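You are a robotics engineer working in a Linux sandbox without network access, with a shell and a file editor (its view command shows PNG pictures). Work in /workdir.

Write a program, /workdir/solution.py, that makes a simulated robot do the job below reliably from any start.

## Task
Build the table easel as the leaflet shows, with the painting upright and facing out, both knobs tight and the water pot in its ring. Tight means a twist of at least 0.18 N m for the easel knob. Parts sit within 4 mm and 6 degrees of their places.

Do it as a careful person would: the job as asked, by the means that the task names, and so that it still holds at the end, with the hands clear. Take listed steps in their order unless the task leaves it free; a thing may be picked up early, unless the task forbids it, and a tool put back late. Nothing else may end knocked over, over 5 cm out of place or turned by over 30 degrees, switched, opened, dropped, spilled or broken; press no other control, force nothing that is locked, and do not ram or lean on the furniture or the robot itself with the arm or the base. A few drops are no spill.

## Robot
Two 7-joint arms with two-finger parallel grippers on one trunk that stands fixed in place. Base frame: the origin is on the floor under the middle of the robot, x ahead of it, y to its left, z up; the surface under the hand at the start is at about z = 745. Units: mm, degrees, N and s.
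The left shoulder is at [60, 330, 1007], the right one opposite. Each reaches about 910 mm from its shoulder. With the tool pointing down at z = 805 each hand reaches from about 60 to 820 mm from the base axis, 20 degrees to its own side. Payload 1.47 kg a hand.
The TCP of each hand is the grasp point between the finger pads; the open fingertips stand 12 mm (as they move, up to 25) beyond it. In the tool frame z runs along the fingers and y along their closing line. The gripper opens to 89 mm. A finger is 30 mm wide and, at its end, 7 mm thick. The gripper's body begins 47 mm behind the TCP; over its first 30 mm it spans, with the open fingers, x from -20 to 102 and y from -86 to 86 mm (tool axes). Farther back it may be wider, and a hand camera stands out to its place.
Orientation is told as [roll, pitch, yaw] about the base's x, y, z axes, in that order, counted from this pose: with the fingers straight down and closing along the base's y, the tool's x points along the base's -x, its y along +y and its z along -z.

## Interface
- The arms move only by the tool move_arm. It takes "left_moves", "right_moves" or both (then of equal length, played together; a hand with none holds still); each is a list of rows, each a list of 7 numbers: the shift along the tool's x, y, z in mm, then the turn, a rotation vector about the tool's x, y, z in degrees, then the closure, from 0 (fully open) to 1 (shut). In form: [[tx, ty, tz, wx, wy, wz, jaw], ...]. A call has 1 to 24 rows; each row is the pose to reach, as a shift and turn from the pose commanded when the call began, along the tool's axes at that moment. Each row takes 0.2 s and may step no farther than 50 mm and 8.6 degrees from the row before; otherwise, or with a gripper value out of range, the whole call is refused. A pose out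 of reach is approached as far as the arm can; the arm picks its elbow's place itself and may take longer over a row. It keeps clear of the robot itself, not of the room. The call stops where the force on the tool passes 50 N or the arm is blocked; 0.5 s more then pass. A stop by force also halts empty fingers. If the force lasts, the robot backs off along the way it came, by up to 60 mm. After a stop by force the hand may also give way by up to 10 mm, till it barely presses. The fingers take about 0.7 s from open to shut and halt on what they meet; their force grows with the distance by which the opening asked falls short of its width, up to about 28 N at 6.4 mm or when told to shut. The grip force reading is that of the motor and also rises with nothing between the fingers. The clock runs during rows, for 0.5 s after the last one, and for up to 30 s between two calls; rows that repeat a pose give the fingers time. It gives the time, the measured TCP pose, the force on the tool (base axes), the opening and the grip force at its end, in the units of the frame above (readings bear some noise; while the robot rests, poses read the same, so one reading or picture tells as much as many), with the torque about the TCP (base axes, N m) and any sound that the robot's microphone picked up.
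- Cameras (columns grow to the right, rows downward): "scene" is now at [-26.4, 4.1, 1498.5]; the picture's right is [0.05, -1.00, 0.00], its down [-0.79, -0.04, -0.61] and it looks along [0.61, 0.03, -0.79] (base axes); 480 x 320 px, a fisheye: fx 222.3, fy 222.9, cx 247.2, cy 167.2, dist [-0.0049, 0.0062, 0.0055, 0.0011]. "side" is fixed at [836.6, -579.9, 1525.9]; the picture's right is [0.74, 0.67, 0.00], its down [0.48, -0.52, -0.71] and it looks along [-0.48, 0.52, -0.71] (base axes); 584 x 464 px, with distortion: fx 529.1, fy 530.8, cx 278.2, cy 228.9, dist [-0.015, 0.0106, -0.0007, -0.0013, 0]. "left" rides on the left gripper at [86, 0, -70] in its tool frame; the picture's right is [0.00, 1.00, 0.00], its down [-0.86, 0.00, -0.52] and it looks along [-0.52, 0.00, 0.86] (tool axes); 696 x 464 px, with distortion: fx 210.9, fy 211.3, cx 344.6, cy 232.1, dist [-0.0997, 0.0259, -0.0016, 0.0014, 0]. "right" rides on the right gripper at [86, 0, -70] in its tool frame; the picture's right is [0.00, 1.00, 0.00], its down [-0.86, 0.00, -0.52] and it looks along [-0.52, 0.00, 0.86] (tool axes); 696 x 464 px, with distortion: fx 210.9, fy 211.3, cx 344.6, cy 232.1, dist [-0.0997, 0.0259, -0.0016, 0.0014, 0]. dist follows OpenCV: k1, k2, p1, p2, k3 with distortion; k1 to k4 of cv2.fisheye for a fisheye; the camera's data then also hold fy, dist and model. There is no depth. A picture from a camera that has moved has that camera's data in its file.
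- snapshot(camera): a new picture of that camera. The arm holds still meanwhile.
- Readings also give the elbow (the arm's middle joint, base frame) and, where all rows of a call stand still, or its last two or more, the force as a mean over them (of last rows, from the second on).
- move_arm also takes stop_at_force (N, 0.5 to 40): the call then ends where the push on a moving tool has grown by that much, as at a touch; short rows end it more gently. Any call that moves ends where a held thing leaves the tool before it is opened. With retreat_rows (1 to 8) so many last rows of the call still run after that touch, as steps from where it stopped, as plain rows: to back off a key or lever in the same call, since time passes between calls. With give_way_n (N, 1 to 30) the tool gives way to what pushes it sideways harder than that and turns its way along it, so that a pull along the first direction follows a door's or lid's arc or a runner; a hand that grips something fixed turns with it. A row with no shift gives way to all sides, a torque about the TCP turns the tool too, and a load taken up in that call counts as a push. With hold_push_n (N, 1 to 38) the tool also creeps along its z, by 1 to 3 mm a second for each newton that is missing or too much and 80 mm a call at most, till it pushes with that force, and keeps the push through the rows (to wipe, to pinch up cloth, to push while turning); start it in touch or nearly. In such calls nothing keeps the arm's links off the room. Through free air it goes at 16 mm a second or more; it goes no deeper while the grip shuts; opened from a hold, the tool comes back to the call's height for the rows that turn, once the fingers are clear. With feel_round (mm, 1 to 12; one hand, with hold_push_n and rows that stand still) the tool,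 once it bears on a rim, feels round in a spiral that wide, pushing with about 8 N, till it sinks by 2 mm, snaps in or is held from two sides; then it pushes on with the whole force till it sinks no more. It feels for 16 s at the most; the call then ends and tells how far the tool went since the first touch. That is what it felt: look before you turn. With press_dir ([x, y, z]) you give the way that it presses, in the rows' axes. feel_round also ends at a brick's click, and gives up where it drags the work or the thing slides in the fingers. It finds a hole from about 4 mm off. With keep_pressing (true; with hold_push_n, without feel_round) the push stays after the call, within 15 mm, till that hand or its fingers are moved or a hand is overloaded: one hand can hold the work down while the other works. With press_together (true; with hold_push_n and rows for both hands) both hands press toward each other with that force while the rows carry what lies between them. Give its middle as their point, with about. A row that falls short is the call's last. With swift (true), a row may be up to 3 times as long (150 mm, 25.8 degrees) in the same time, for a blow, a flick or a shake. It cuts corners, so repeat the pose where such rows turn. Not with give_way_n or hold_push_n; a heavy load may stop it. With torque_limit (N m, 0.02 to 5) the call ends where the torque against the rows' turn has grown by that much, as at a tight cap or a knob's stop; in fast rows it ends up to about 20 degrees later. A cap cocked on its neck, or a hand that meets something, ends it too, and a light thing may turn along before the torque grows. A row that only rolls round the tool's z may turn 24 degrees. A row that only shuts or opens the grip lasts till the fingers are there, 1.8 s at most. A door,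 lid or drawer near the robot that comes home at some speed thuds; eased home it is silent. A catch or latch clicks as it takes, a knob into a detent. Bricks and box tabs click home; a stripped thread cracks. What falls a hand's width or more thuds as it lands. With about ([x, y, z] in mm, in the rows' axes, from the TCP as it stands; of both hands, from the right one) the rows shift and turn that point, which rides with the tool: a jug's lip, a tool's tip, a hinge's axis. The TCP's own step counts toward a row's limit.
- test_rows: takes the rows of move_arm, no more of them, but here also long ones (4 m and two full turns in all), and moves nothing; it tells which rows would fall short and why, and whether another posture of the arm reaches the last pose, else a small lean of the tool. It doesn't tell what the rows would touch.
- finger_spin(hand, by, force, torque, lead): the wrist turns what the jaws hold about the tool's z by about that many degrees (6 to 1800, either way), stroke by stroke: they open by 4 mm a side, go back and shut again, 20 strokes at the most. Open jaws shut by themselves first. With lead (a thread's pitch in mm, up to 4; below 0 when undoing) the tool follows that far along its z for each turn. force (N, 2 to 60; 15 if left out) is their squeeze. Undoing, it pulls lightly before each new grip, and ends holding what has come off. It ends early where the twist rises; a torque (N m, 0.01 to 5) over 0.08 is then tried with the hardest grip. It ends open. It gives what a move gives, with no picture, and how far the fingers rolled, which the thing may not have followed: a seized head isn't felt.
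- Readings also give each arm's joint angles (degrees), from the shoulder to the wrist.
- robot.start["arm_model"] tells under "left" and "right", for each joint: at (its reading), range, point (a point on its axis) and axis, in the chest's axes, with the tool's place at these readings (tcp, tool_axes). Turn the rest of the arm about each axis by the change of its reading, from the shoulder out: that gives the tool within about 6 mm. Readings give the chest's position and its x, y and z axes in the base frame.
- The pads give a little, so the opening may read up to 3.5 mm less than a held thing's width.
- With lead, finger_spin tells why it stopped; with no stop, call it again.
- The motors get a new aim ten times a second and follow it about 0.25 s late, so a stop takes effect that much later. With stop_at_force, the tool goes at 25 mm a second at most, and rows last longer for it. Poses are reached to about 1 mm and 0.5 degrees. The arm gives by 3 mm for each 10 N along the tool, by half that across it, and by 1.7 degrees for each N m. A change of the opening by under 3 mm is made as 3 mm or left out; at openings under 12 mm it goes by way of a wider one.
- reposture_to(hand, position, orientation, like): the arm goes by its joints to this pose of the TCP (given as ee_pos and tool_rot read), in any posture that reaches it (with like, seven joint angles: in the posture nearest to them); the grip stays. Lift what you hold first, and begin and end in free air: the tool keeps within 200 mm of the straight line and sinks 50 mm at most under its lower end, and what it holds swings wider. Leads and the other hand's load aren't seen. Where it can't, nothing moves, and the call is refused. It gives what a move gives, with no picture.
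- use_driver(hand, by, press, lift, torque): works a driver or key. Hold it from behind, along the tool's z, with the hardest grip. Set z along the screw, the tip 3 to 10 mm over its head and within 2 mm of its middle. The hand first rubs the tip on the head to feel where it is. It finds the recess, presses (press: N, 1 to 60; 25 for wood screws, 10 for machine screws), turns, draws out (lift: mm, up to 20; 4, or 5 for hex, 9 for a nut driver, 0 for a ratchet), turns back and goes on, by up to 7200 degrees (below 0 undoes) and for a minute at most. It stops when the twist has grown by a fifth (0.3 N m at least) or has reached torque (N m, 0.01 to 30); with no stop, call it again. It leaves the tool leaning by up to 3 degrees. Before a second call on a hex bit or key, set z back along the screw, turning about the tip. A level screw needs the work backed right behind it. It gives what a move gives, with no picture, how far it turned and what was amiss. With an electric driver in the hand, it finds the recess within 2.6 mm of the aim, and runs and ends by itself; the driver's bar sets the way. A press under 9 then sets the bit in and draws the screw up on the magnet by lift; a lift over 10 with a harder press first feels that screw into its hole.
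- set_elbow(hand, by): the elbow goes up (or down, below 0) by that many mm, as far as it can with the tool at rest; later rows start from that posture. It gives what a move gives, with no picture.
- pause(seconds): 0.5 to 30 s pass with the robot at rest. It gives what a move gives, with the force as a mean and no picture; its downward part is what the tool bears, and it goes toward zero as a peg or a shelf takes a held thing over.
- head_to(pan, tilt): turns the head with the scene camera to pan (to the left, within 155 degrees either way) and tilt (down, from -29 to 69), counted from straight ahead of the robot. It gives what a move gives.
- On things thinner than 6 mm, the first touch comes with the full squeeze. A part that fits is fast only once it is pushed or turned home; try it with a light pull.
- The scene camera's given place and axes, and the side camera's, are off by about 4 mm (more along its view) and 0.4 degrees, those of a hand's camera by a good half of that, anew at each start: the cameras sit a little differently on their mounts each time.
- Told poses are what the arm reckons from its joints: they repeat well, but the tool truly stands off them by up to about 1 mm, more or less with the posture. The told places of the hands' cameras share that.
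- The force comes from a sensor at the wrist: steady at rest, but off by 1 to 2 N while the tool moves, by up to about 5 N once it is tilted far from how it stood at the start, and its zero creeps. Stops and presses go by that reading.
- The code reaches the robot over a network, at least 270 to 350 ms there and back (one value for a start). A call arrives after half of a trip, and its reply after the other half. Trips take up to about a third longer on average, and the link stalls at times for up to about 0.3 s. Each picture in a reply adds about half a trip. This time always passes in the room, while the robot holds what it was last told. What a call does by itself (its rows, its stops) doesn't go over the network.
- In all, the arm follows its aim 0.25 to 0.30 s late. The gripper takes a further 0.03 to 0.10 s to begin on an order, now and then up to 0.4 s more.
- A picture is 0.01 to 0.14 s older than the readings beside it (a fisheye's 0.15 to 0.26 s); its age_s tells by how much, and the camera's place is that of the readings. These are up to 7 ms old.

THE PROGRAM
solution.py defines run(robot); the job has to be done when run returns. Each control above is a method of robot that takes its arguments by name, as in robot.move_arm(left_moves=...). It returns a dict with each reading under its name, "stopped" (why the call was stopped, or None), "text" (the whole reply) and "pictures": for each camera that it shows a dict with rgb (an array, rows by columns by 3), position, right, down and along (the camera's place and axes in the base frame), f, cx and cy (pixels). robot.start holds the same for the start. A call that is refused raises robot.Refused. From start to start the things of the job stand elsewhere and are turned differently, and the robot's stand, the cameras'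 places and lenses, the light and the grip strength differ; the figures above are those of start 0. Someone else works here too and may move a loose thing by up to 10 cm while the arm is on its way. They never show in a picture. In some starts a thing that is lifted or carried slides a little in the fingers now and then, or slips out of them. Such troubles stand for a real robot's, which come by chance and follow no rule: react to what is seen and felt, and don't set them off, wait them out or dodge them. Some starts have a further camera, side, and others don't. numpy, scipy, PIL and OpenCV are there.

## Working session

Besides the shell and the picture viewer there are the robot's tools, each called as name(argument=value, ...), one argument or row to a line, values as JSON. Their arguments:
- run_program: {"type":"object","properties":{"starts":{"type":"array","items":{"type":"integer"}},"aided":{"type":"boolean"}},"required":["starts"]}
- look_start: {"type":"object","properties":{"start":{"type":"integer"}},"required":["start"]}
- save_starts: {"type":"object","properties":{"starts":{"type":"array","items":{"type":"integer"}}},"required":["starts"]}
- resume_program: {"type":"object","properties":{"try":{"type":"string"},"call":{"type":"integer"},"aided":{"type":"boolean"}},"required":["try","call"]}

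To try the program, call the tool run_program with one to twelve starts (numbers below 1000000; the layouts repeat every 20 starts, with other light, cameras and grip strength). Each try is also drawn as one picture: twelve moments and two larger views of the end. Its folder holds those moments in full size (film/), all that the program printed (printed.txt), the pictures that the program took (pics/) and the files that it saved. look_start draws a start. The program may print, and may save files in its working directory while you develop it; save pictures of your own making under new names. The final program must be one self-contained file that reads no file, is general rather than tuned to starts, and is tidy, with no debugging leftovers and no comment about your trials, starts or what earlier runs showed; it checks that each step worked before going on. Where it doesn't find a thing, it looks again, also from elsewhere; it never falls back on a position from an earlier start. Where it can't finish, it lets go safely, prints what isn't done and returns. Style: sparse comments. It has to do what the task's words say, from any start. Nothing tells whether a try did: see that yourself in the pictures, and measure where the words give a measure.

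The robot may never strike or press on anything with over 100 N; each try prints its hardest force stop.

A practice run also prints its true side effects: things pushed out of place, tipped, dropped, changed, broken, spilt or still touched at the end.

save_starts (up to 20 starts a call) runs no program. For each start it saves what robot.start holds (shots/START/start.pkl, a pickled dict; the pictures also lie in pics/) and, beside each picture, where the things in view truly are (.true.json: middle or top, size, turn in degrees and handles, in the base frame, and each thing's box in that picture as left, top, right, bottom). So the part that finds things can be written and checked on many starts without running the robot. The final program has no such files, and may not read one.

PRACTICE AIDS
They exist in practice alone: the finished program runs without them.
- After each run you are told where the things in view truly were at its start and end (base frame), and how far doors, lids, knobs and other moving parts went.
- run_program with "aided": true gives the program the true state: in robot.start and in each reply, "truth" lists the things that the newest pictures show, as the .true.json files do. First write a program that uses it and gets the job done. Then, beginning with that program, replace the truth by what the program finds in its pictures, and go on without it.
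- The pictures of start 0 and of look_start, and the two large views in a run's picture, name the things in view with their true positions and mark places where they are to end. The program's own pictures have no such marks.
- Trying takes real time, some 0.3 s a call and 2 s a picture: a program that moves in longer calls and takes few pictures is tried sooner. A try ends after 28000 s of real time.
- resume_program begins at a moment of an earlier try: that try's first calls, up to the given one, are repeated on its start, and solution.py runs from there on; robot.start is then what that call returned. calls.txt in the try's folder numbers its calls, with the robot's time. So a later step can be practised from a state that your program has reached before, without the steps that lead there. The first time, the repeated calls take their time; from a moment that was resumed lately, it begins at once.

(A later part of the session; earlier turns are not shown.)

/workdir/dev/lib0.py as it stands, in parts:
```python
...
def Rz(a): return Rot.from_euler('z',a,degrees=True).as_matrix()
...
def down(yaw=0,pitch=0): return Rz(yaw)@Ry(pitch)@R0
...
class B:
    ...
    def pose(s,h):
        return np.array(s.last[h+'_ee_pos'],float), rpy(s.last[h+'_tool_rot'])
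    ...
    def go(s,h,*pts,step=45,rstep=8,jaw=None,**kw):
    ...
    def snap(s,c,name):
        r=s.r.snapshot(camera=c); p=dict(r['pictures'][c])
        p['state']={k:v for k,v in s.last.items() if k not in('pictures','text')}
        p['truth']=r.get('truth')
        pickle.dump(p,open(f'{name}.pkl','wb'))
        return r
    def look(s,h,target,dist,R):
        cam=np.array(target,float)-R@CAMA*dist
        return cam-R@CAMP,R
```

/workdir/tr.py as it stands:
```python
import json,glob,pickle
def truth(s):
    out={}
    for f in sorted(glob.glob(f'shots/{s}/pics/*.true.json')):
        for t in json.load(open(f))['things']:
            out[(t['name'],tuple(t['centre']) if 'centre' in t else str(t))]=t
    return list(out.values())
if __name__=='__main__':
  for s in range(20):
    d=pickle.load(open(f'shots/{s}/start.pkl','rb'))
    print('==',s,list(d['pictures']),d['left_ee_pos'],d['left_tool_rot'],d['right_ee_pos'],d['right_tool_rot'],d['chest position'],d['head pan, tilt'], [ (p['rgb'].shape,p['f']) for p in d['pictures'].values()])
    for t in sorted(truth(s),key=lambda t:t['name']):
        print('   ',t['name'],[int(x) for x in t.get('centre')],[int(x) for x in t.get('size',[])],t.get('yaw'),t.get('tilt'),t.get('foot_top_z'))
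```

```bash
cd /workdir; ls runs runs/002_start0 runs/002_start0/*/ | head -120; cut -c1-330 runs/002_start0/printed.txt | head -70; head -20 runs/002_start0/calls.txt | cut -c1-200
```

```text
runs:
002_start0

runs/002_start0:
base0.pkl
base1.pkl
base2.pkl
base3.pkl
base4.pkl
calls.txt
clamp0.pkl
clamp1.pkl
clamp2.pkl
film
film.png
head0.pkl
head1.pkl
leaf0.pkl
leaf1.pkl
leaf2.pkl
leaf3.pkl
leaf4.pkl
leaf5.pkl
leaf6.pkl
leaf7.pkl
ledge0.pkl
ledge1.pkl
ledge2.pkl
paint0.pkl
pics
printed.txt
solution.py
up0.pkl
up1.pkl

runs/002_start0/film/:
00_0s.png
01_7s.png
02_13s.png
03_24s.png
04_31s.png
05_39s.png
06_45s.png
07_50s.png
08_56s.png
09_67s.png
10_73s.png
11_77s.png

runs/002_start0/pics/:
000_left.json
000_left.png
000_right.json
000_right.png
000_scene.json
000_scene.png
000_side.json
000_side.png
003_left.json
003_left.png
006_left.json
006_left.png
008_left.json
008_left.png
010_left.json
010_left.png
013_left.json
013_left.png
015_left.json
015_left.png
017_left.json
017_left.png
020_left.json
020_left.png
024_left.json
024_left.png
026_left.json
026_left.png
029_left.json
029_left.png
031_left.json
031_left.png
033_left.json
033_left.png
037_left.json
037_left.png
040_left.json
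040_left.png
043_left.json
043_left.png
045_left.json
045_left.png
048_left.json
048_left.png
050_left.json
050_left.png
052_left.json
052_left.png
056_right.json
056_right.png
059_right.json
059_right.png
061_right.json
061_right.png
065_right.json
065_right.png
[{'name': 'easel base', 'centre': [444.0, -14.0, 759.0], 'size': [142.0, 178.0, 28.0], 'yaw': 176.0, 'tilt': 0, 'foot_top_z': [745.0, 773.0]}, {'name': 'easel upright', 'centre': [525.0, 290.0, 872.0], 'size': [15.0, 15.0, 238.0], 'yaw': -90.0, 'tilt': 0, 'foot_top_z': [753.0, 991.0]}, {'name': 'riser block', 'centre': [524.0, 3
t=1.4 right want [ 400 -400 1100] got [399.5, -399.7, 1100.0] [0.1, -0.2, -0.1] F [0.3, 0.0, -0.3] M [0.01, 0.05, -0.01] w 88.7 g 0.1 q [54.8, -41.5, -43.6, 117.7, -27.3, 94.2, -162.9] pics []
t: 1.4
left_ee_pos: [372.7, 120.4, 1088.9]
left_tool_rot: [0.0, 0.0, 0.0]
left_wrist_force: [-0.2, -0.1, -0.1]
left_moment: [0.01, -0.03, 0.0]
left_width: 88.7
left_grip_force: 0.1
left_joint angles: [40.2, -19.7, -5.2, 116.7, -1.8, 82.9, -144.4]
left_elbow: [25.0, 366.0, 1300.2]
right_ee_pos: [399.5, -399.7, 1100.0]
right_tool_rot: [0.1, -0.2, -0.1]
right_wrist_force: [0.3, 0.0, -0.3]
right_moment: [0.01, 0.05, -0.01]
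right_width: 88.7
right_grip_force: 0.1
right_joint angles: [54.8, -41.5, -43.6, 117.7, -27.3, 94.2, -162.9]
right_elbow: [-6.1, -486.1, 1251.8]
right joints allow a turn about the tool's z of: [360.0, -60.0]
chest position: [-0.1, 0.0, 1006.8]
chest axes: [[1.0, -0.0001, 0.0], [0.0001, 1.0, 0.0], [0.0, 0.0, 1.0]]
head pan, tilt: [3.1, 52.1]
t=4.5 left want [656.2  66.5 991.1] got [656.2, 66.2, 991.7] [0.1, -24.1, -2.2] F [-0.1, -0.2, 0.0] M [0.02, -0.03, 0.01] w 88.7 g 0.0 q [33.7, 19.5, -8.5, 95.9, -10.0, 43.1, -150.0] pics []
t=7.4 left want [670.1 -32.5 991.1] got [671.0, -32.2, 991.5] [0.0, -24.0, -2.1] F [0.0, -0.1, 0.0] M [0.0, 0.0, 0.01] w 88.7 g 0.0 q [39.9, 33.0, -8.4, 75.3, -9.8, 51.7, -143.7] pics []
t=9.5 left want [ 684.1 -131.6  991.1] got [682.4, -129.9, 991.9] [-0.2, -24.1, -1.5] F [-0.4, -0.3, 0.2] M [0.04, -0.04, 0.02] w 88.7 g 0.1 q [42.2, 62.7, -6.9, 23.8, -8.8, 74.6, -140.5] pics []
t=11.2 left want [ 698.  -230.6  991.1] got [683.1, -129.5, 990.3] [-0.1, -24.0, -1.5] F [-0.2, 0.1, -0.1] M [-0.02, -0.04, -0.01] w 88.7 g 0.0 q [42.2, 62.7, -6.9, 24.1, -8.8, 74.5, -140.5] pics []
t=13.0 left want [ 644.6 -238.1  889.5] got [677.1, -142.8, 976.5] [-0.1, -24.0, -2.0] F [-0.1, -0.1, 0.0] M [0.01, -0.02, 0.01] w 88.7 g 0.0 q [43.0, 66.3, -7.1, 19.8, -8.6, 75.3, -140.0] pics []
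t=15.4 left want [ 630.7 -139.1  889.5] got [630.2, -139.8, 889.3] [-0.1, -24.0, -2.1] F [-0.1, -0.2, -0.3] M [0.02, -0.03, 0.02] w 88.7 g 0.1 q [47.7, 46.2, -7.1, 69.6, -14.4, 47.1, -130.3] pics []
t=17.6 left want [616.7 -40.  889.5] got [616.7, -38.7, 890.6] [-0.2, -24.1, -1.9] F [0.0, 0.0, -0.2] M [0.0, -0.03, 0.01] w 88.7 g 0.0 q [44.7, 30.1, -9.9, 96.6, -15.1, 34.5, -133.9] pics []
t=19.7 left want [602.8  59.  889.5] got [601.5, 57.4, 889.8] [0.2, -24.2, -2.0] F [-0.2, -0.3, -0.3] M [0.04, -0.04, 0.02] w 88.7 g 0.2 q [38.5, 18.9, -10.5, 114.2, -17.1, 26.6, -138.8] pics []
taken dict_keys(['stopped', 'text', 'taken', 'truth', 'pictures'])
t=22.4 left want [ 400   50 1050] got [400.9, 50.1, 1050.4] [-0.1, 0.0, 0.3] F [-0.3, 0.0, 0.1] M [0.01, -0.02, 0.0] w 88.7 g 0.0 q [41.1, -7.5, -1.6, 111.4, -0.1, 76.0, -140.2] pics []
t=24.5 left want [480.7 -14.  854.7] got [479.9, -13.1, 852.7] [0.2, 31.7, -0.1] F [0.2, -0.2, -0.4] M [0.03, 0.05, -0.02] w 88.7 g 0.0 q [34.2, 43.7, -3.2, 73.0, 17.9, 91.4, -152.9] pics []
t=26.7 left want [426.2 -14.  860. ] got [426.9, -13.9, 861.0] [-0.2, -0.4, 0.2] F [-0.3, 0.5, -0.4] M [-0.07, -0.06, -0.01] w 88.7 g 0.1 q [49.0, 13.5, -6.1, 118.7, 1.7, 47.4, -137.9] pics []
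t=31.4 left want [444.  -50.7 854.7] got [440.3, -48.8, 855.7] [2.8, 28.4, -79.4] F [0.6, 0.0, -0.3] M [0.02, 0.08, 0.04] w 88.7 g 0.1 q [10.3, 86.0, 101.1, 74.3, -89.3, 130.3, -175.2] pics []
t=33.2 left want [444.    3.8 860. ] got [442.3, -27.2, 855.4] [0.9, 17.8, -83.2] F [0.6, -0.1, -0.3] M [0.01, 0.06, 0.02] w 88.7 g 0.0 q [-3.4, 89.5, 105.1, 91.1, -88.6, 122.9, -175.3] pics []
t=36.0 left want [431.4  -1.4 860. ] got [431.5, -1.4, 860.9] [-0.1, 0.0, -45.2] F [0.0, -0.1, -0.1] M [0.01, 0.0, 0.0] w 88.7 g 0.0 q [-22.0, 97.9, 109.7, 112.7, -89.8, 111.0, -135.8] pics []
t=38.7 left want [ 350  100 1000] got [348.8, 100.0, 999.2] [0.1, -0.4, 0.2] F [-0.3, -0.1, -0.1] M [0.02, -0.05, 0.0] w 88.7 g 0.1 q [-34.1, 89.2, 128.8, 124.6, -65.2, 120.7, -82.3] pics []
t=40.8 left want [414.9 277.  830.7] got [414.6, 276.5, 829.1] [0.0, 31.3, -0.1] F [-0.4, -1.4, 0.5] M [0.21, -0.14, -0.16] w 88.7 g 0.0 q [-60.8, 96.8, 101.4, 113.9, -63.4, 120.3, -117.2] pics []
t=45.1 left want [375.5 270.  848.9] got [376.5, 270.7, 849.5] [0.0, 0.0, 70.0] F [0.0, -0.1, 0.0] M [0.01, -0.01, 0.0] w 88.7 g 0.0 q [-83.2, 91.9, 107.8, 148.6, -75.6, 100.8, -43.6] pics []
t=50.2 left want [375.5 284.  848.9] got [375.7, 282.8, 849.9] [-0.2, -0.2, -63.7] F [0.2, 0.0, 0.0] M [0.0, 0.02, 0.0] w 88.7 g 0.0 q [-75.5, 117.8, 114.4, 148.2, -85.2, 125.8, -175.6] pics []
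t=53.4 left want [327.  221.  811.7] got [327.2, 220.5, 810.6] [0.7, 30.8, 0.6] F [0.3, 0.0, 0.0] M [0.0, 0.04, 0.0] w 88.7 g 0.2 q [-64.8, 96.9, 96.6, 131.9, -60.8, 110.4, -105.0] pics []
t=55.7 left want [293.  221.  832.8] got [293.2, 221.4, 832.9] [-0.5, -0.1, 0.1] F [-0.1, 0.1, -0.3] M [-0.03, -0.01, -0.02] w 88.7 g 0.1 q [-80.8, 99.0, 107.8, 161.6, -75.9, 103.7, -98.9] pics []
t=58.3 left want [489.9 255.  886.3] got [490.6, 254.7, 886.2] [0.3, -9.5, -0.4] F [-0.1, -0.1, -0.3] M [0.02, -0.02, 0.0] w 88.7 g 0.0 q [-68.5, 92.7, 110.2, 132.8, -87.0, 102.7, -117.1] pics []
t=60.6 left want [ 474.5  255.  1038.4] got [473.0, 255.0, 1038.1] [-0.2, -25.2, 0.2] F [-0.1, -0.1, -0.2] M [0.01, -0.03, 0.0] w 88.7 g 0.0 q [-69.6, 85.7, 131.5, 134.2, -80.6, 105.9, -114.7] pics []
t=62.9 left want [ 350  300 1100] got [350.0, 300.1, 1100.4] [-0.3, -0.3, 0.0] F [-0.4, -0.1, -0.1] M [0.01, -0.05, 0.0] w 88.7 g 0.1 q [-72.7, 77.8, 142.5, 120.4, -46.2, 123.8, -112.2] pics []
t=65.0 right want [ 439.8 -378.   842.7] got [440.7, -377.9, 843.0] [-0.2, 31.3, -0.3] F [0.5, 0.3, -0.4] M [-0.04, 0.08, 0.02] w 88.7 g 0.1 q [114.1, -43.6, -108.6, 112.1, -34.4, 90.0, -156.2] pics []
t=67.2 right want [ 395.6 -378.   850.9] got [395.5, -378.3, 850.5] [-0.1, -0.7, 0.5] F [0.3, -0.3, -0.6] M [0.04, 0.04, -0.01] w 88.7 g 0.0 q [62.7, -42.2, -71.1, 150.0, -49.2, 57.2, -151.4] pics []
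t=70.0 right want [ 399.9 -395.5  868. ] got [398.3, -387.7, 860.1] [0.5, -0.3, 44.7] F [0.3, 0.2, -0.2] M [-0.03, 0.04, -0.02] w 88.7 g 0.0 q [90.7, -115.6, -63.7, 143.0, -85.3, 125.4, -175.5] pics []
t=72.6 right want [ 380 -300  950] got [378.8, -298.9, 949.5] [-0.4, 0.1, 0.1] F [0.4, 0.0, -0.3] M [0.01, 0.07, 0.0] w 88.7 g 0.1 q [98.8, -88.4, -55.9, 139.3, -61.9, 110.6, -116.4] pics []
t=74.1 right want [ 462.2 -260.   919.7] got [462.6, -259.8, 920.3] [-0.1, -14.8, 0.0] F [0.0, 0.0, -0.2] M [0.0, 0.0, -0.01] w 88.7 g 0.1 q [104.5, -88.8, -64.6, 140.3, -83.1, 99.0, -115.0] pics []
t=76.4 right want [ 380 -300 1050] got [379.0, -301.2, 1049.5] [0.1, -0.5, 0.0] F [0.3, -0.2, -0.6] M [0.02, 0.06, -0.02] w 88.7 g 0.0 q [103.6, -79.7, -45.0, 125.9, -52.0, 117.0, -116.8] pics []
1 1.4 s move_arm
2 4.5 s move_arm
3 4.9 s snapshot
4 7.4 s move_arm
5 7.7 s snapshot
6 9.5 s move_arm
7 9.9 s snapshot
8 11.2 s move_arm
9 11.5 s snapshot
10 13.0 s move_arm
11 13.3 s snapshot
12 15.4 s move_arm
13 15.8 s snapshot
14 17.6 s move_arm
15 18.0 s snapshot
16 19.7 s move_arm
17 20.1 s snapshot
18 22.4 s move_arm
19 24.5 s move_arm
20 24.8 s snapshot
```

```bash
cd /workdir; cat > dev/viz.py <<'E'
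import numpy as np, cv2, pickle, sys, json
def load(f): return pickle.load(open(f,'rb'))
def loadpic(f):
    p=json.load(open(f[:-4]+'.json')); p={k:(np.array(v) if isinstance(v,list) else v) for k,v in p.items()}
    p['rgb']=cv2.imread(f)[:,:,::-1].copy(); return p
def project(p,X):
    X=np.asarray(X,float); d=X-p['position']
    x,y,z=d@p['right'],d@p['down'],d@p['along']
    k=p['dist']
    if p['model']=='fisheye':
        r=np.hypot(x,y)+1e-9; th=np.arctan2(r,z); t2=th*th
        s=th*(1+t2*(k[0]+t2*(k[1]+t2*(k[2]+t2*k[3]))))/r
        a,b=x*s,y*s
    else:
        z=np.maximum(z,1e-3)
        x,y=x/z,y/z; r2=x*x+y*y; s=1+r2*(k[0]+r2*(k[1]+r2*k[4]))
        a=x*s+2*k[2]*x*y+k[3]*(r2+2*x*x); b=y*s+k[2]*(r2+2*y*y)+2*k[3]*x*y
    return np.stack([p['cx']+p['f']*a,p['cy']+p['fy']*b],-1)
def rect(p,o,eu,ev,w,h,s):
    u,v=np.meshgrid((np.arange(int(w*s))+.5)/s,(np.arange(int(h*s))+.5)/s)
    X=np.array(o,float)+u[...,None]*np.array(eu,float)+v[...,None]*np.array(ev,float)
    q=project(p,X).astype(np.float32)
    return cv2.remap(p['rgb'],q[...,0],q[...,1],cv2.INTER_CUBIC)
def save(n,im): cv2.imwrite(f'/workdir/pics/{n}.png' if '.' not in n else f'/workdir/pics/{n}',np.ascontiguousarray(im[...,::-1]) if im.ndim==3 else im)
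def grid(ims,c):
    h=max(i.shape[0] for i in ims); w=max(i.shape[1] for i in ims); r=(len(ims)+c-1)//c
    W=np.zeros((h*r,w*c,3),np.uint8)
    for k,i in enumerate(ims): W[(k//c)*h:(k//c)*h+i.shape[0],(k%c)*w:(k%c)*w+i.shape[1]]=i if i.ndim==3 else i[...,None]
    return W
E
cd dev; python3 -c "
from viz import *
from lib0 import Rz
ux=Rz(8)@[1,0,0]; uy=Rz(8)@[0,1,0]
foot=np.array([706,-83,745.])-ux*96.5; up=ux*0.469+np.array([0,0,.883])
def R(k,u0,v0,w=220,h=150): return rect(load(f'../runs/002_start0/leaf{k}.pkl'),foot+up*v0+uy*u0,-uy,-up,w,h,3.6)
save('leaf.jpg',grid([R(0,215,300),R(4,15,300),R(7,215,160),R(5,15,160)],2))
"
```

```text
(no output)
```

View /workdir/pics/leaf.jpg

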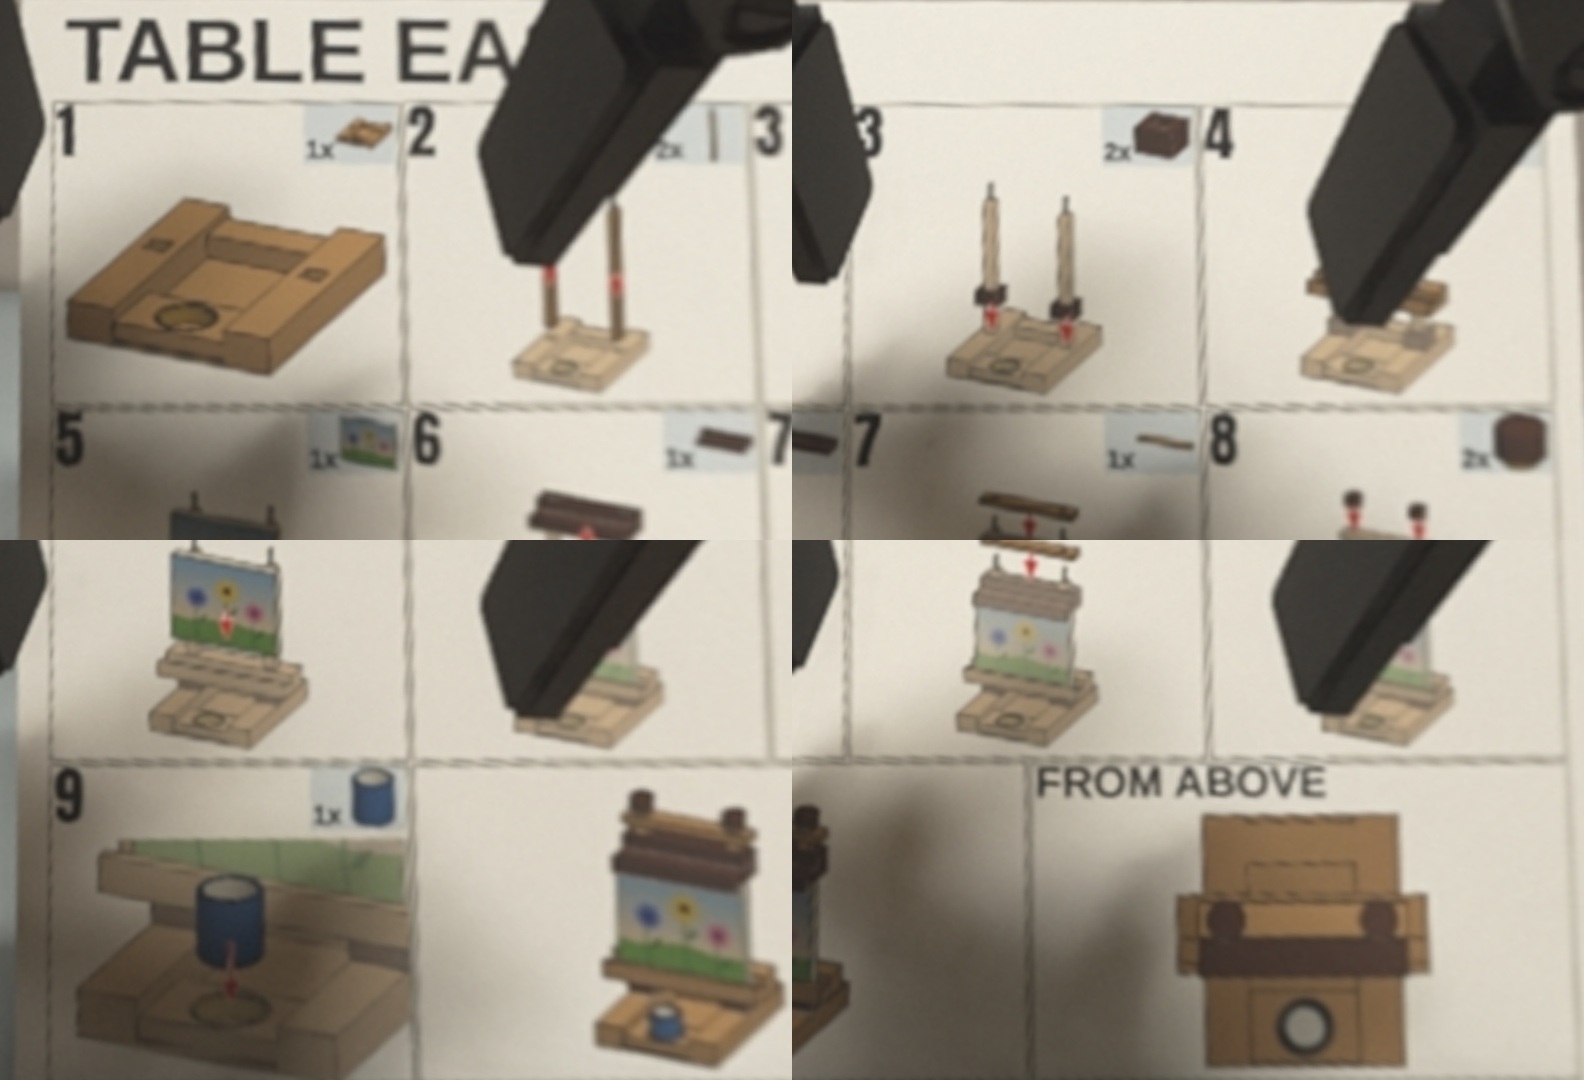

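```bash
cd /workdir/dev; python3 -c "
from viz import *
D='../runs/002_start0/'
def c(n): 
    im=load(D+n+'.pkl')['rgb'][70:380,130:560]; return cv2.resize(im,None,fx=1.5,fy=1.5,interpolation=cv2.INTER_CUBIC)
save('a.jpg',grid([c(n) for n in 'base0 base1 base4 ledge0 ledge1 ledge2'.split()],3))
save('b.jpg',grid([c(n) for n in 'head0 head1 up0 up1 clamp0 clamp1 clamp2 paint0'.split()],3))
"
```

```text
(no output)
```

View /workdir/pics/a.jpg

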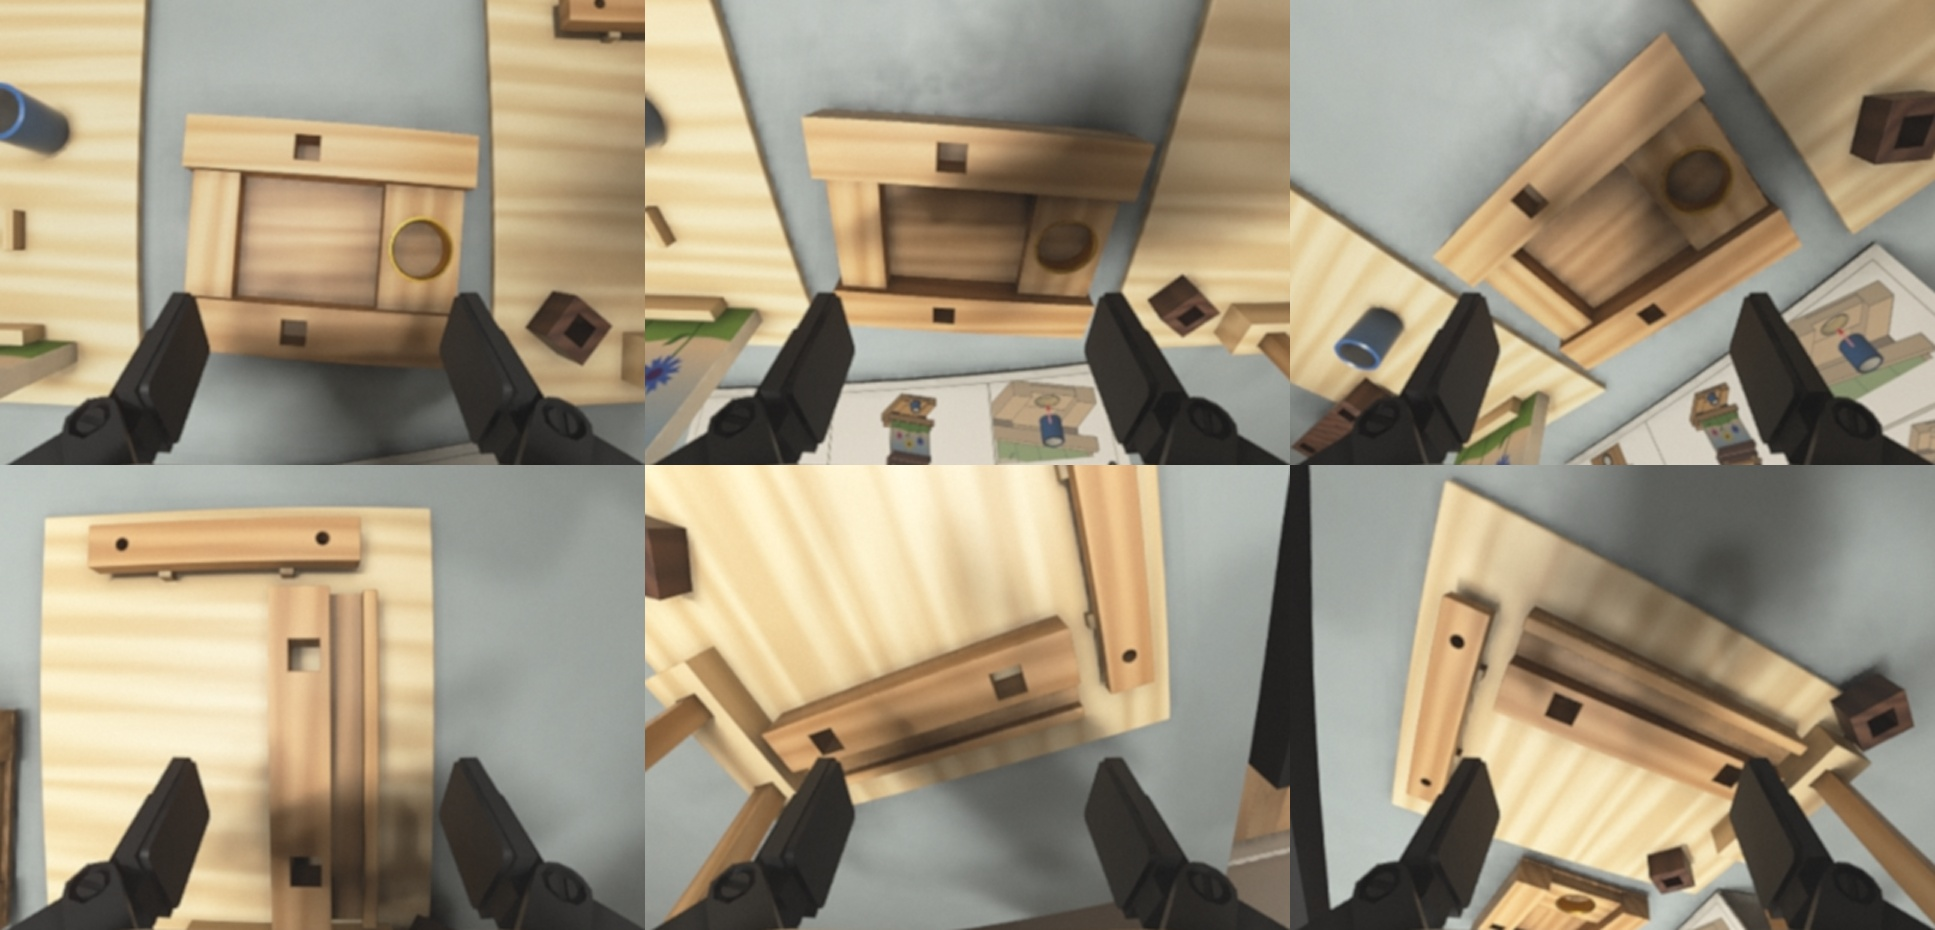

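View /workdir/pics/b.jpg

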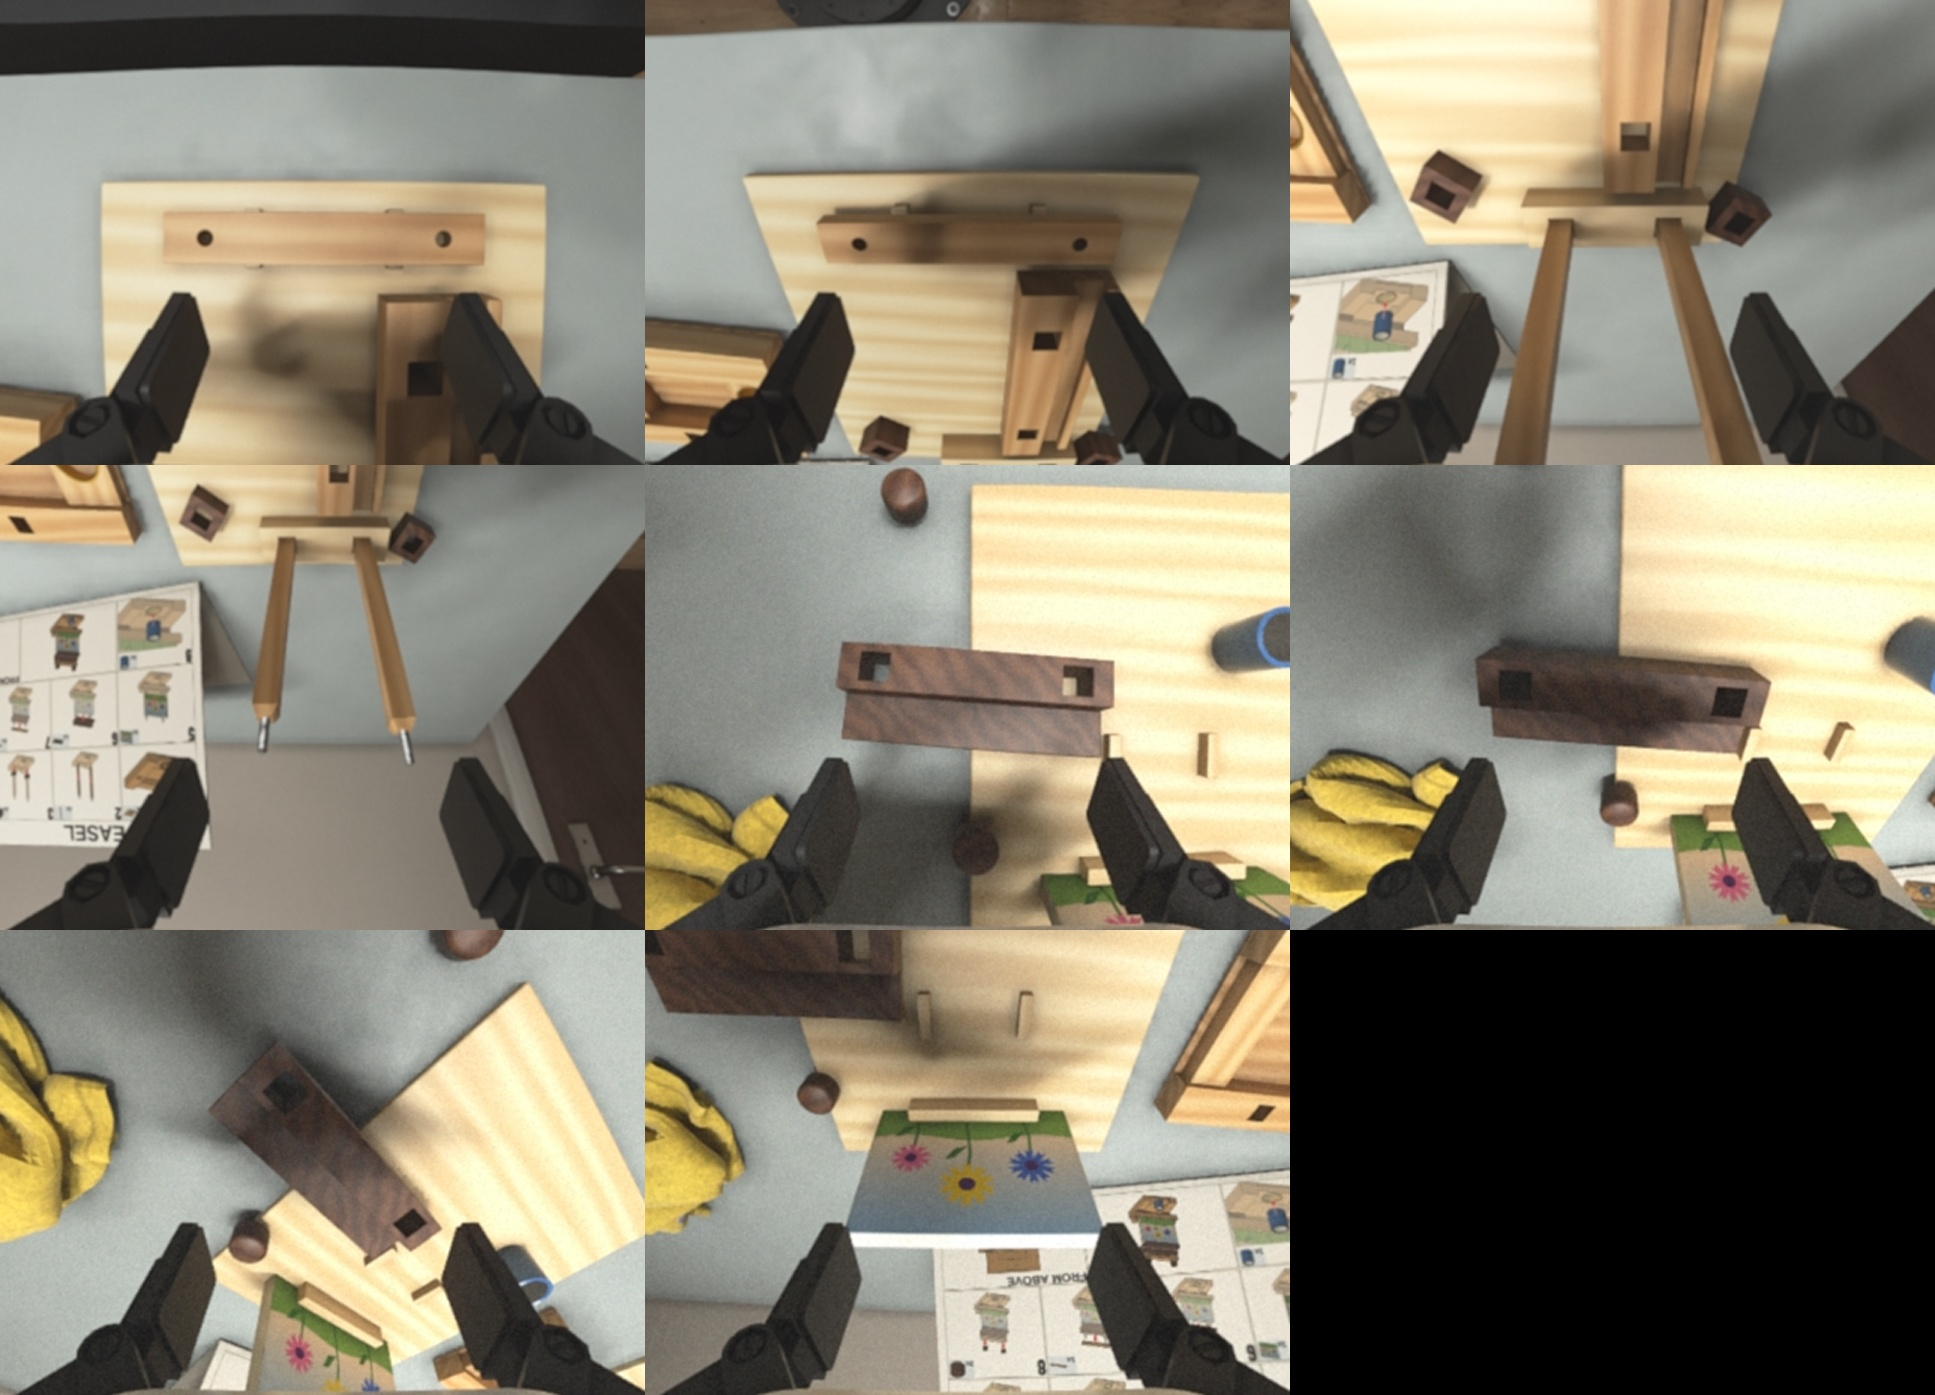

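```bash
cd /workdir/dev
cat > meas.py <<'E'
from viz import *
from lib0 import Rz,Rx,Ry
def top(p,c,yaw,z,w,h,s=4,R=None):
    R=Rz(yaw) if R is None else R; ex,ey=R[:,0],R[:,1]
    o=np.array([c[0],c[1],z])-ex*w/2+ey*h/2
    im=rect(p,o,ex,-ey,w,h,s).copy()
    for u in range(-(int(w/2)//10)*10,int(w/2)+1,10):
        x=int((u+w/2)*s); cv2.line(im,(x,0),(x,8),(255,0,0),1); cv2.putText(im,str(u),(x-10,20),0,.35,(0,0,255))
        for v in range(-(int(h/2)//10)*10,int(h/2)+1,10):
            y=int((h/2-v)*s); cv2.circle(im,(x,y),1,(0,255,0),-1)
    for v in range(-(int(h/2)//10)*10,int(h/2)+1,10):
        y=int((h/2-v)*s); cv2.putText(im,str(v),(2,y+4),0,.35,(0,0,255))
    return im
if __name__=='__main__':
    D='../runs/002_start0/'
    a=top(load(D+'base0.pkl'),[444,-14],176,773,170,200)
    b=top(load(D+'ledge0.pkl'),[408,277],-180,777,200,76)
    c=top(load(D+'head0.pkl'),[290,221],-90,771,200,44)
    d=top(load(D+'clamp0.pkl'),[403,-378],86,786,200,80)
    save('a.jpg',np.hstack([a,np.vstack([b,c,d])]))
E
python3 meas.py
```

```text
(no output)
```

View /workdir/pics/a.jpg

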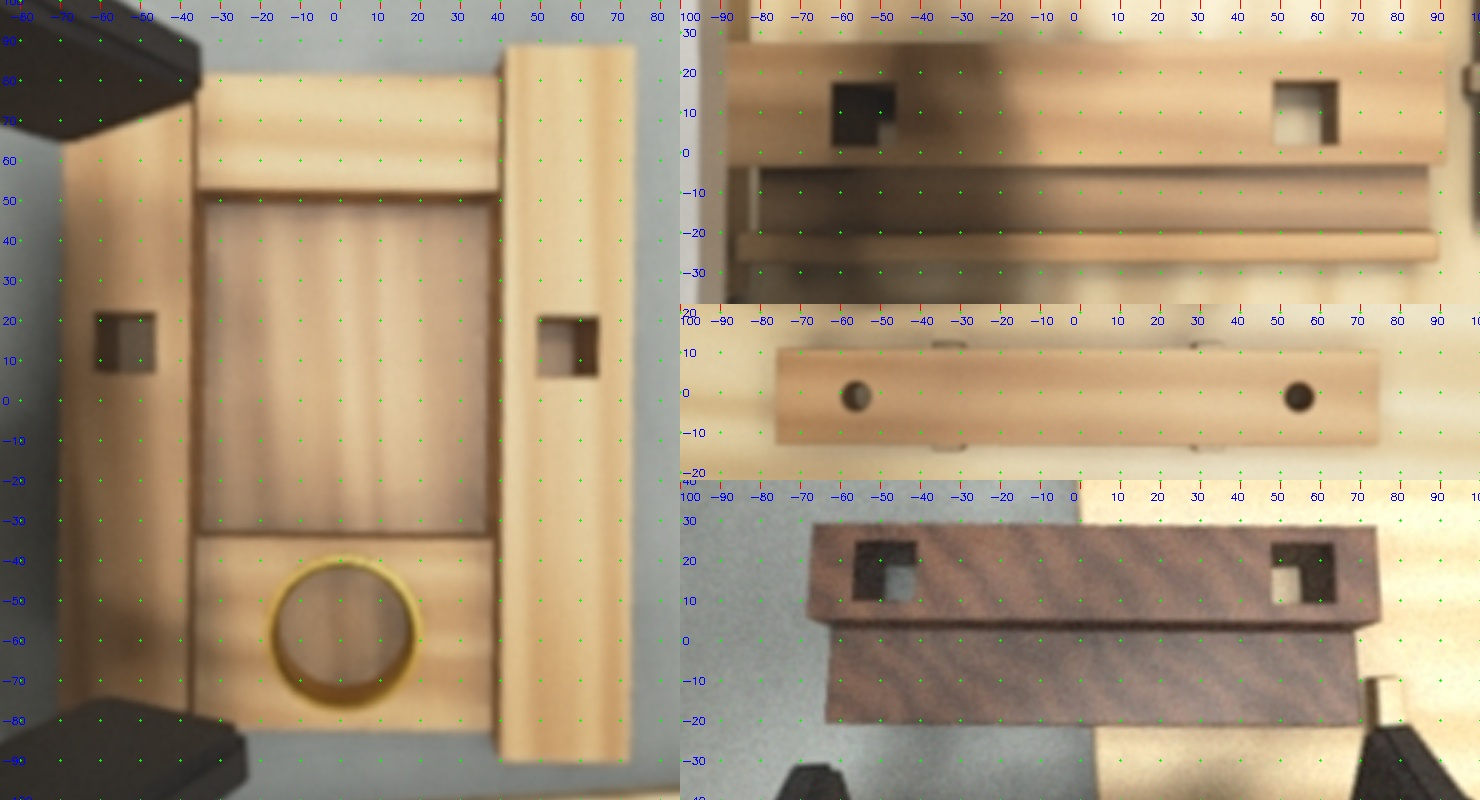

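```bash
cd /workdir; cat dev/lib0.py > solution.py; cat >> solution.py <<'E'
def run(robot):
    b=B(robot)
    T={}
    for t in robot.start['truth']: T.setdefault(t['name'],[]).append(t)
    h='left'
    b.go('right',([400,-330,1100],down(-90)))
    b.go(h,([420,60,1050],down(45)))
    p0,Ra=b.pose(h); cp,cR=p0.copy(),Ra.copy()
    def mv(d,n=1,rep=0,**kw):
        nonlocal cp,cR
        d=np.array(d,float)
        b.last=robot.move_arm(left_moves=[list(d*(i+1)/n)+[0] for i in range(n)]+[list(d)+[0]]*rep,**kw)
        cp=cp+cR@d[:3]; cR=cR@Rot.from_rotvec(d[3:],degrees=True).as_matrix()
        p,R=b.pose(h)
        print(b.last['t'],d,'err',np.round(Ra.T@(p-cp),1),np.round(Rot.from_matrix(cR.T@R).as_rotvec(degrees=True),2))
    mv([0]*6); mv([0]*6); mv([0]*6,5)
    for i in range(5): mv([.3,0,0,0,0,0])
    for i in range(5): mv([-.3,0,0,0,0,0])
    for i in range(3): mv([0,1,0,0,0,0])
    for i in range(3): mv([0,-1,0,0,0,0])
    for i in range(3): mv([0,0,0,0.2,0,0])
    for i in range(3):
        mv([0,0,5,0,0,0]); mv([0,0,-5,0,0,0])
    for i in range(2):
        mv([0,0,30,0,0,0]); mv([0]*6); mv([0,0,-30,0,0,0]); mv([0]*6)
    for i in range(2):
        mv([0,0,30,0,0,0],10); mv([0,0,-30,0,0,0],10)
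    for i in range(2):
        mv([0,0,10,0,0,0],5,stop_at_force=3); mv([0,0,-10,0,0,0],5,stop_at_force=3)
    for i in range(2):
        mv([40,0,0,0,0,0],1,2); mv([-40,0,0,0,0,0],1,2)
    bc=np.array(T['easel base'][0]['centre'])
    for i,(y,pt,d) in enumerate([(0,0,200),(45,0,200),(90,0,200),(135,0,220),(180,0,200),(180,-15,200),(90,20,250),(0,30,200)]):
        b.go(h,b.look(h,bc,d,down(y,pt))); b.snap(h,f'L{i}')
    b.go(h,([380,0,1100],down(0)))
    b.go(h,([350,80,1100],down(0)))
    b.go('right',([350,-150,1080],down(-90,0)))
    b.go('right',([350,-130,1040],down(-179,0)),([350,-130,1040],down(90,0)),([350,-100,1120],down(90,-55)))
    b.snap('right','grip0')
    b.go(h,([350,80,1100],down(90))); b.snap('right','grip1')
    b.go(h,([350,80,1100],down(180))); b.snap('right','grip2')
    b.go(h,([350,80,1100],down(-90))); b.snap('right','grip3')
    for j in (0.2,0.4,0.6,0.8,1):
        b.go(h,b.pose(h),b.pose(h),b.pose(h),jaw=j); b.snap('left',f'jaw{int(j*10)}')
    b.snap('right','grip4')
E
```

```text
(no output)
```

run_program(
  starts=[2],
  aided=true,
)

```text
start 2: the program ran to its end; ended at 130 s after 89 calls; force stops 0; side effects: none; picture: runs/003_start2/film.png
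truly, at the start (base frame, mm): easel base middle [456.0, -10.0, 759.0], turned 82.0 degrees; easel upright middle [575.0, 290.0, 872.0], turned -90.0 degrees; riser block middle [482.0, 300.0, 764.0], turned 89.0 degrees; easel upright middle [575.0, 220.0, 872.0], turned -90.0 degrees; riser block middle [485.0, 209.0, 764.0], turned 16.0 degrees; canvas ledge middle [422.0, 220.0, 765.0], turned -90.0 degrees; flower painting middle [570.0, -260.0, 813.0], turned -90.0 degrees; clamp bar middle [425.0, -333.0, 767.0], turned -90.0 degrees; head rail middle [340.0, 220.0, 766.0], turned -90.0 degrees; blue water pot middle [322.0, -204.0, 771.0], turned 132.0 degrees; easel knob middle [489.0, -417.0, 757.0], turned 159.0 degrees; easel knob middle [329.0, -427.0, 757.0], turned 77.0 degrees; easel parts board middle [460.0, 220.0, 761.0], turned -90.0 degrees; easel fittings board middle [460.0, -260.0, 758.0], turned -90.0 degrees; easel leaflet middle [798.0, -7.0, 878.0], turned -72.0 degrees
truly, at the end (base frame, mm): easel base middle [456.0, -10.0, 759.0], turned 82.0 degrees; easel upright middle [575.0, 290.0, 872.0], turned -90.0 degrees; riser block middle [482.0, 300.0, 764.0], turned 89.0 degrees; easel upright middle [575.0, 220.0, 872.0], turned -90.0 degrees; riser block middle [485.0, 209.0, 764.0], turned 16.0 degrees; canvas ledge middle [422.0, 220.0, 765.0], turned -90.0 degrees; flower painting middle [570.0, -260.0, 813.0], turned -90.0 degrees; clamp bar middle [425.0, -333.0, 767.0], turned -90.0 degrees; head rail middle [340.0, 220.0, 766.0], turned -90.0 degrees; blue water pot middle [322.0, -204.0, 771.0], turned 132.0 degrees; easel knob middle [489.0, -417.0, 757.0], turned 159.0 degrees; easel knob middle [329.0, -427.0,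 757.0], turned 77.0 degrees; easel parts board middle [460.0, 220.0, 761.0], turned -90.0 degrees; easel fittings board middle [460.0, -260.0, 758.0], turned -90.0 degrees
28.3, 41.7, -74.7] pics []
t=92.5 left want [491.1 -10.  855.3] got [491.5, -9.8, 856.0] [-0.2, 29.8, -0.1] F [-0.4, 0.0, 0.4] M [0.02, -0.08, -0.01] w 88.8 g 0.1 q [39.5, 44.1, -12.4, 72.1, 22.4, 91.8, -156.3] pics []
t=95.3 left want [ 380    0 1100] got [379.5, -0.2, 1100.3] [-0.1, 0.0, -0.1] F [0.1, -0.1, 0.0] M [0.01, 0.01, -0.01] w 88.8 g 0.2 q [54.9, -3.4, -8.7, 98.9, -0.4, 84.5, -133.8] pics []
t=96.7 left want [ 350   80 1100] got [350.5, 80.2, 1100.1] [0.2, 0.0, -0.1] F [0.2, 0.0, 0.0] M [0.0, 0.03, 0.0] w 88.8 g 0.0 q [56.5, -18.5, -12.8, 113.3, -4.2, 85.0, -135.4] pics []
t=98.6 right want [ 350 -150 1080] got [350.3, -149.4, 1079.1] [-0.2, -0.5, -90.0] F [-0.3, -0.2, 0.3] M [0.03, -0.05, 0.02] w 88.8 g 0.1 q [44.9, -26.6, -9.8, 123.4, -4.7, 83.3, -53.3] pics []
t=106.6 right want [ 350 -100 1120] got [350.4, -100.4, 1120.6] [0.2, -54.9, 90.1] F [0.6, 0.7, 1.0] M [-0.19, 0.02, 0.06] w 88.8 g 0.1 q [21.1, -37.4, -8.8, 140.7, 51.8, 70.0, 87.2] pics []
t=110.4 left want [ 350   80 1100] got [350.0, 80.1, 1099.9] [0.1, 0.3, 90.0] F [0.0, 0.1, 0.0] M [-0.01, -0.01, 0.0] w 88.8 g 0.1 q [42.7, -18.3, -1.7, 113.7, -0.2, 84.5, -49.0] pics []
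t=114.1 left want [ 350   80 1100] got [350.2, 79.8, 1099.8] [0.0, -0.2, -179.9] F [0.2, 0.1, -0.2] M [-0.01, 0.03, -0.01] w 88.8 g 0.0 q [31.5, -18.2, 7.5, 113.4, 2.5, 84.8, 38.6] pics []
t=117.9 left want [ 350   80 1100] got [350.1, 80.2, 1100.1] [0.1, 0.3, -89.8] F [0.5, 0.1, 0.1] M [-0.01, 0.07, 0.01] w 88.8 g 0.2 q [17.2, -19.4, 19.2, 113.3, 6.0, 85.1, 125.1] pics []
t=120.5 left want [ 350.1   80.2 1100.1] got [350.2, 80.5, 1100.0] [0.1, 0.3, -89.9] F [0.2, 0.0, 0.0] M [0.01, 0.02, 0.01] w 70.8 g 0.2 q [17.2, -19.4, 19.1, 113.4, 6.0, 85.1, 124.9] pics []
t=122.7 left want [ 350.2   80.5 1100. ] got [350.2, 80.5, 1100.0] [0.1, 0.3, -89.9] F [0.2, 0.1, 0.0] M [-0.01, 0.02, 0.01] w 52.8 g 0.1 q [17.2, -19.4, 19.1, 113.4, 6.0, 85.1, 124.9] pics []
t=124.9 left want [ 350.2   80.5 1100. ] got [350.2, 80.5, 1100.0] [0.1, 0.3, -89.9] F [0.2, 0.1, 0.0] M [-0.01, 0.02, 0.01] w 36.0 g 0.1 q [17.2, -19.4, 19.1, 113.4, 6.0, 85.1, 124.9] pics []
t=127.0 left want [ 350.2   80.5 1100. ] got [350.2, 80.5, 1100.0] [0.1, 0.3, -89.9] F [0.1, 0.1, 0.0] M [-0.01, 0.01, 0.0] w 18.0 g 0.1 q [17.2, -19.4, 19.1, 113.4, 6.0, 85.1, 124.9] pics []
t=129.2 left want [ 350.2   80.5 1100. ] got [350.2, 80.5, 1100.0] [0.1, 0.3, -89.9] F [0.2, 0.0, 0.0] M [0.0, 0.02, 0.01] w 0.0 g 19.2 q [17.2, -19.4, 19.1, 113.4, 6.0, 85.1, 124.9] pics []
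```

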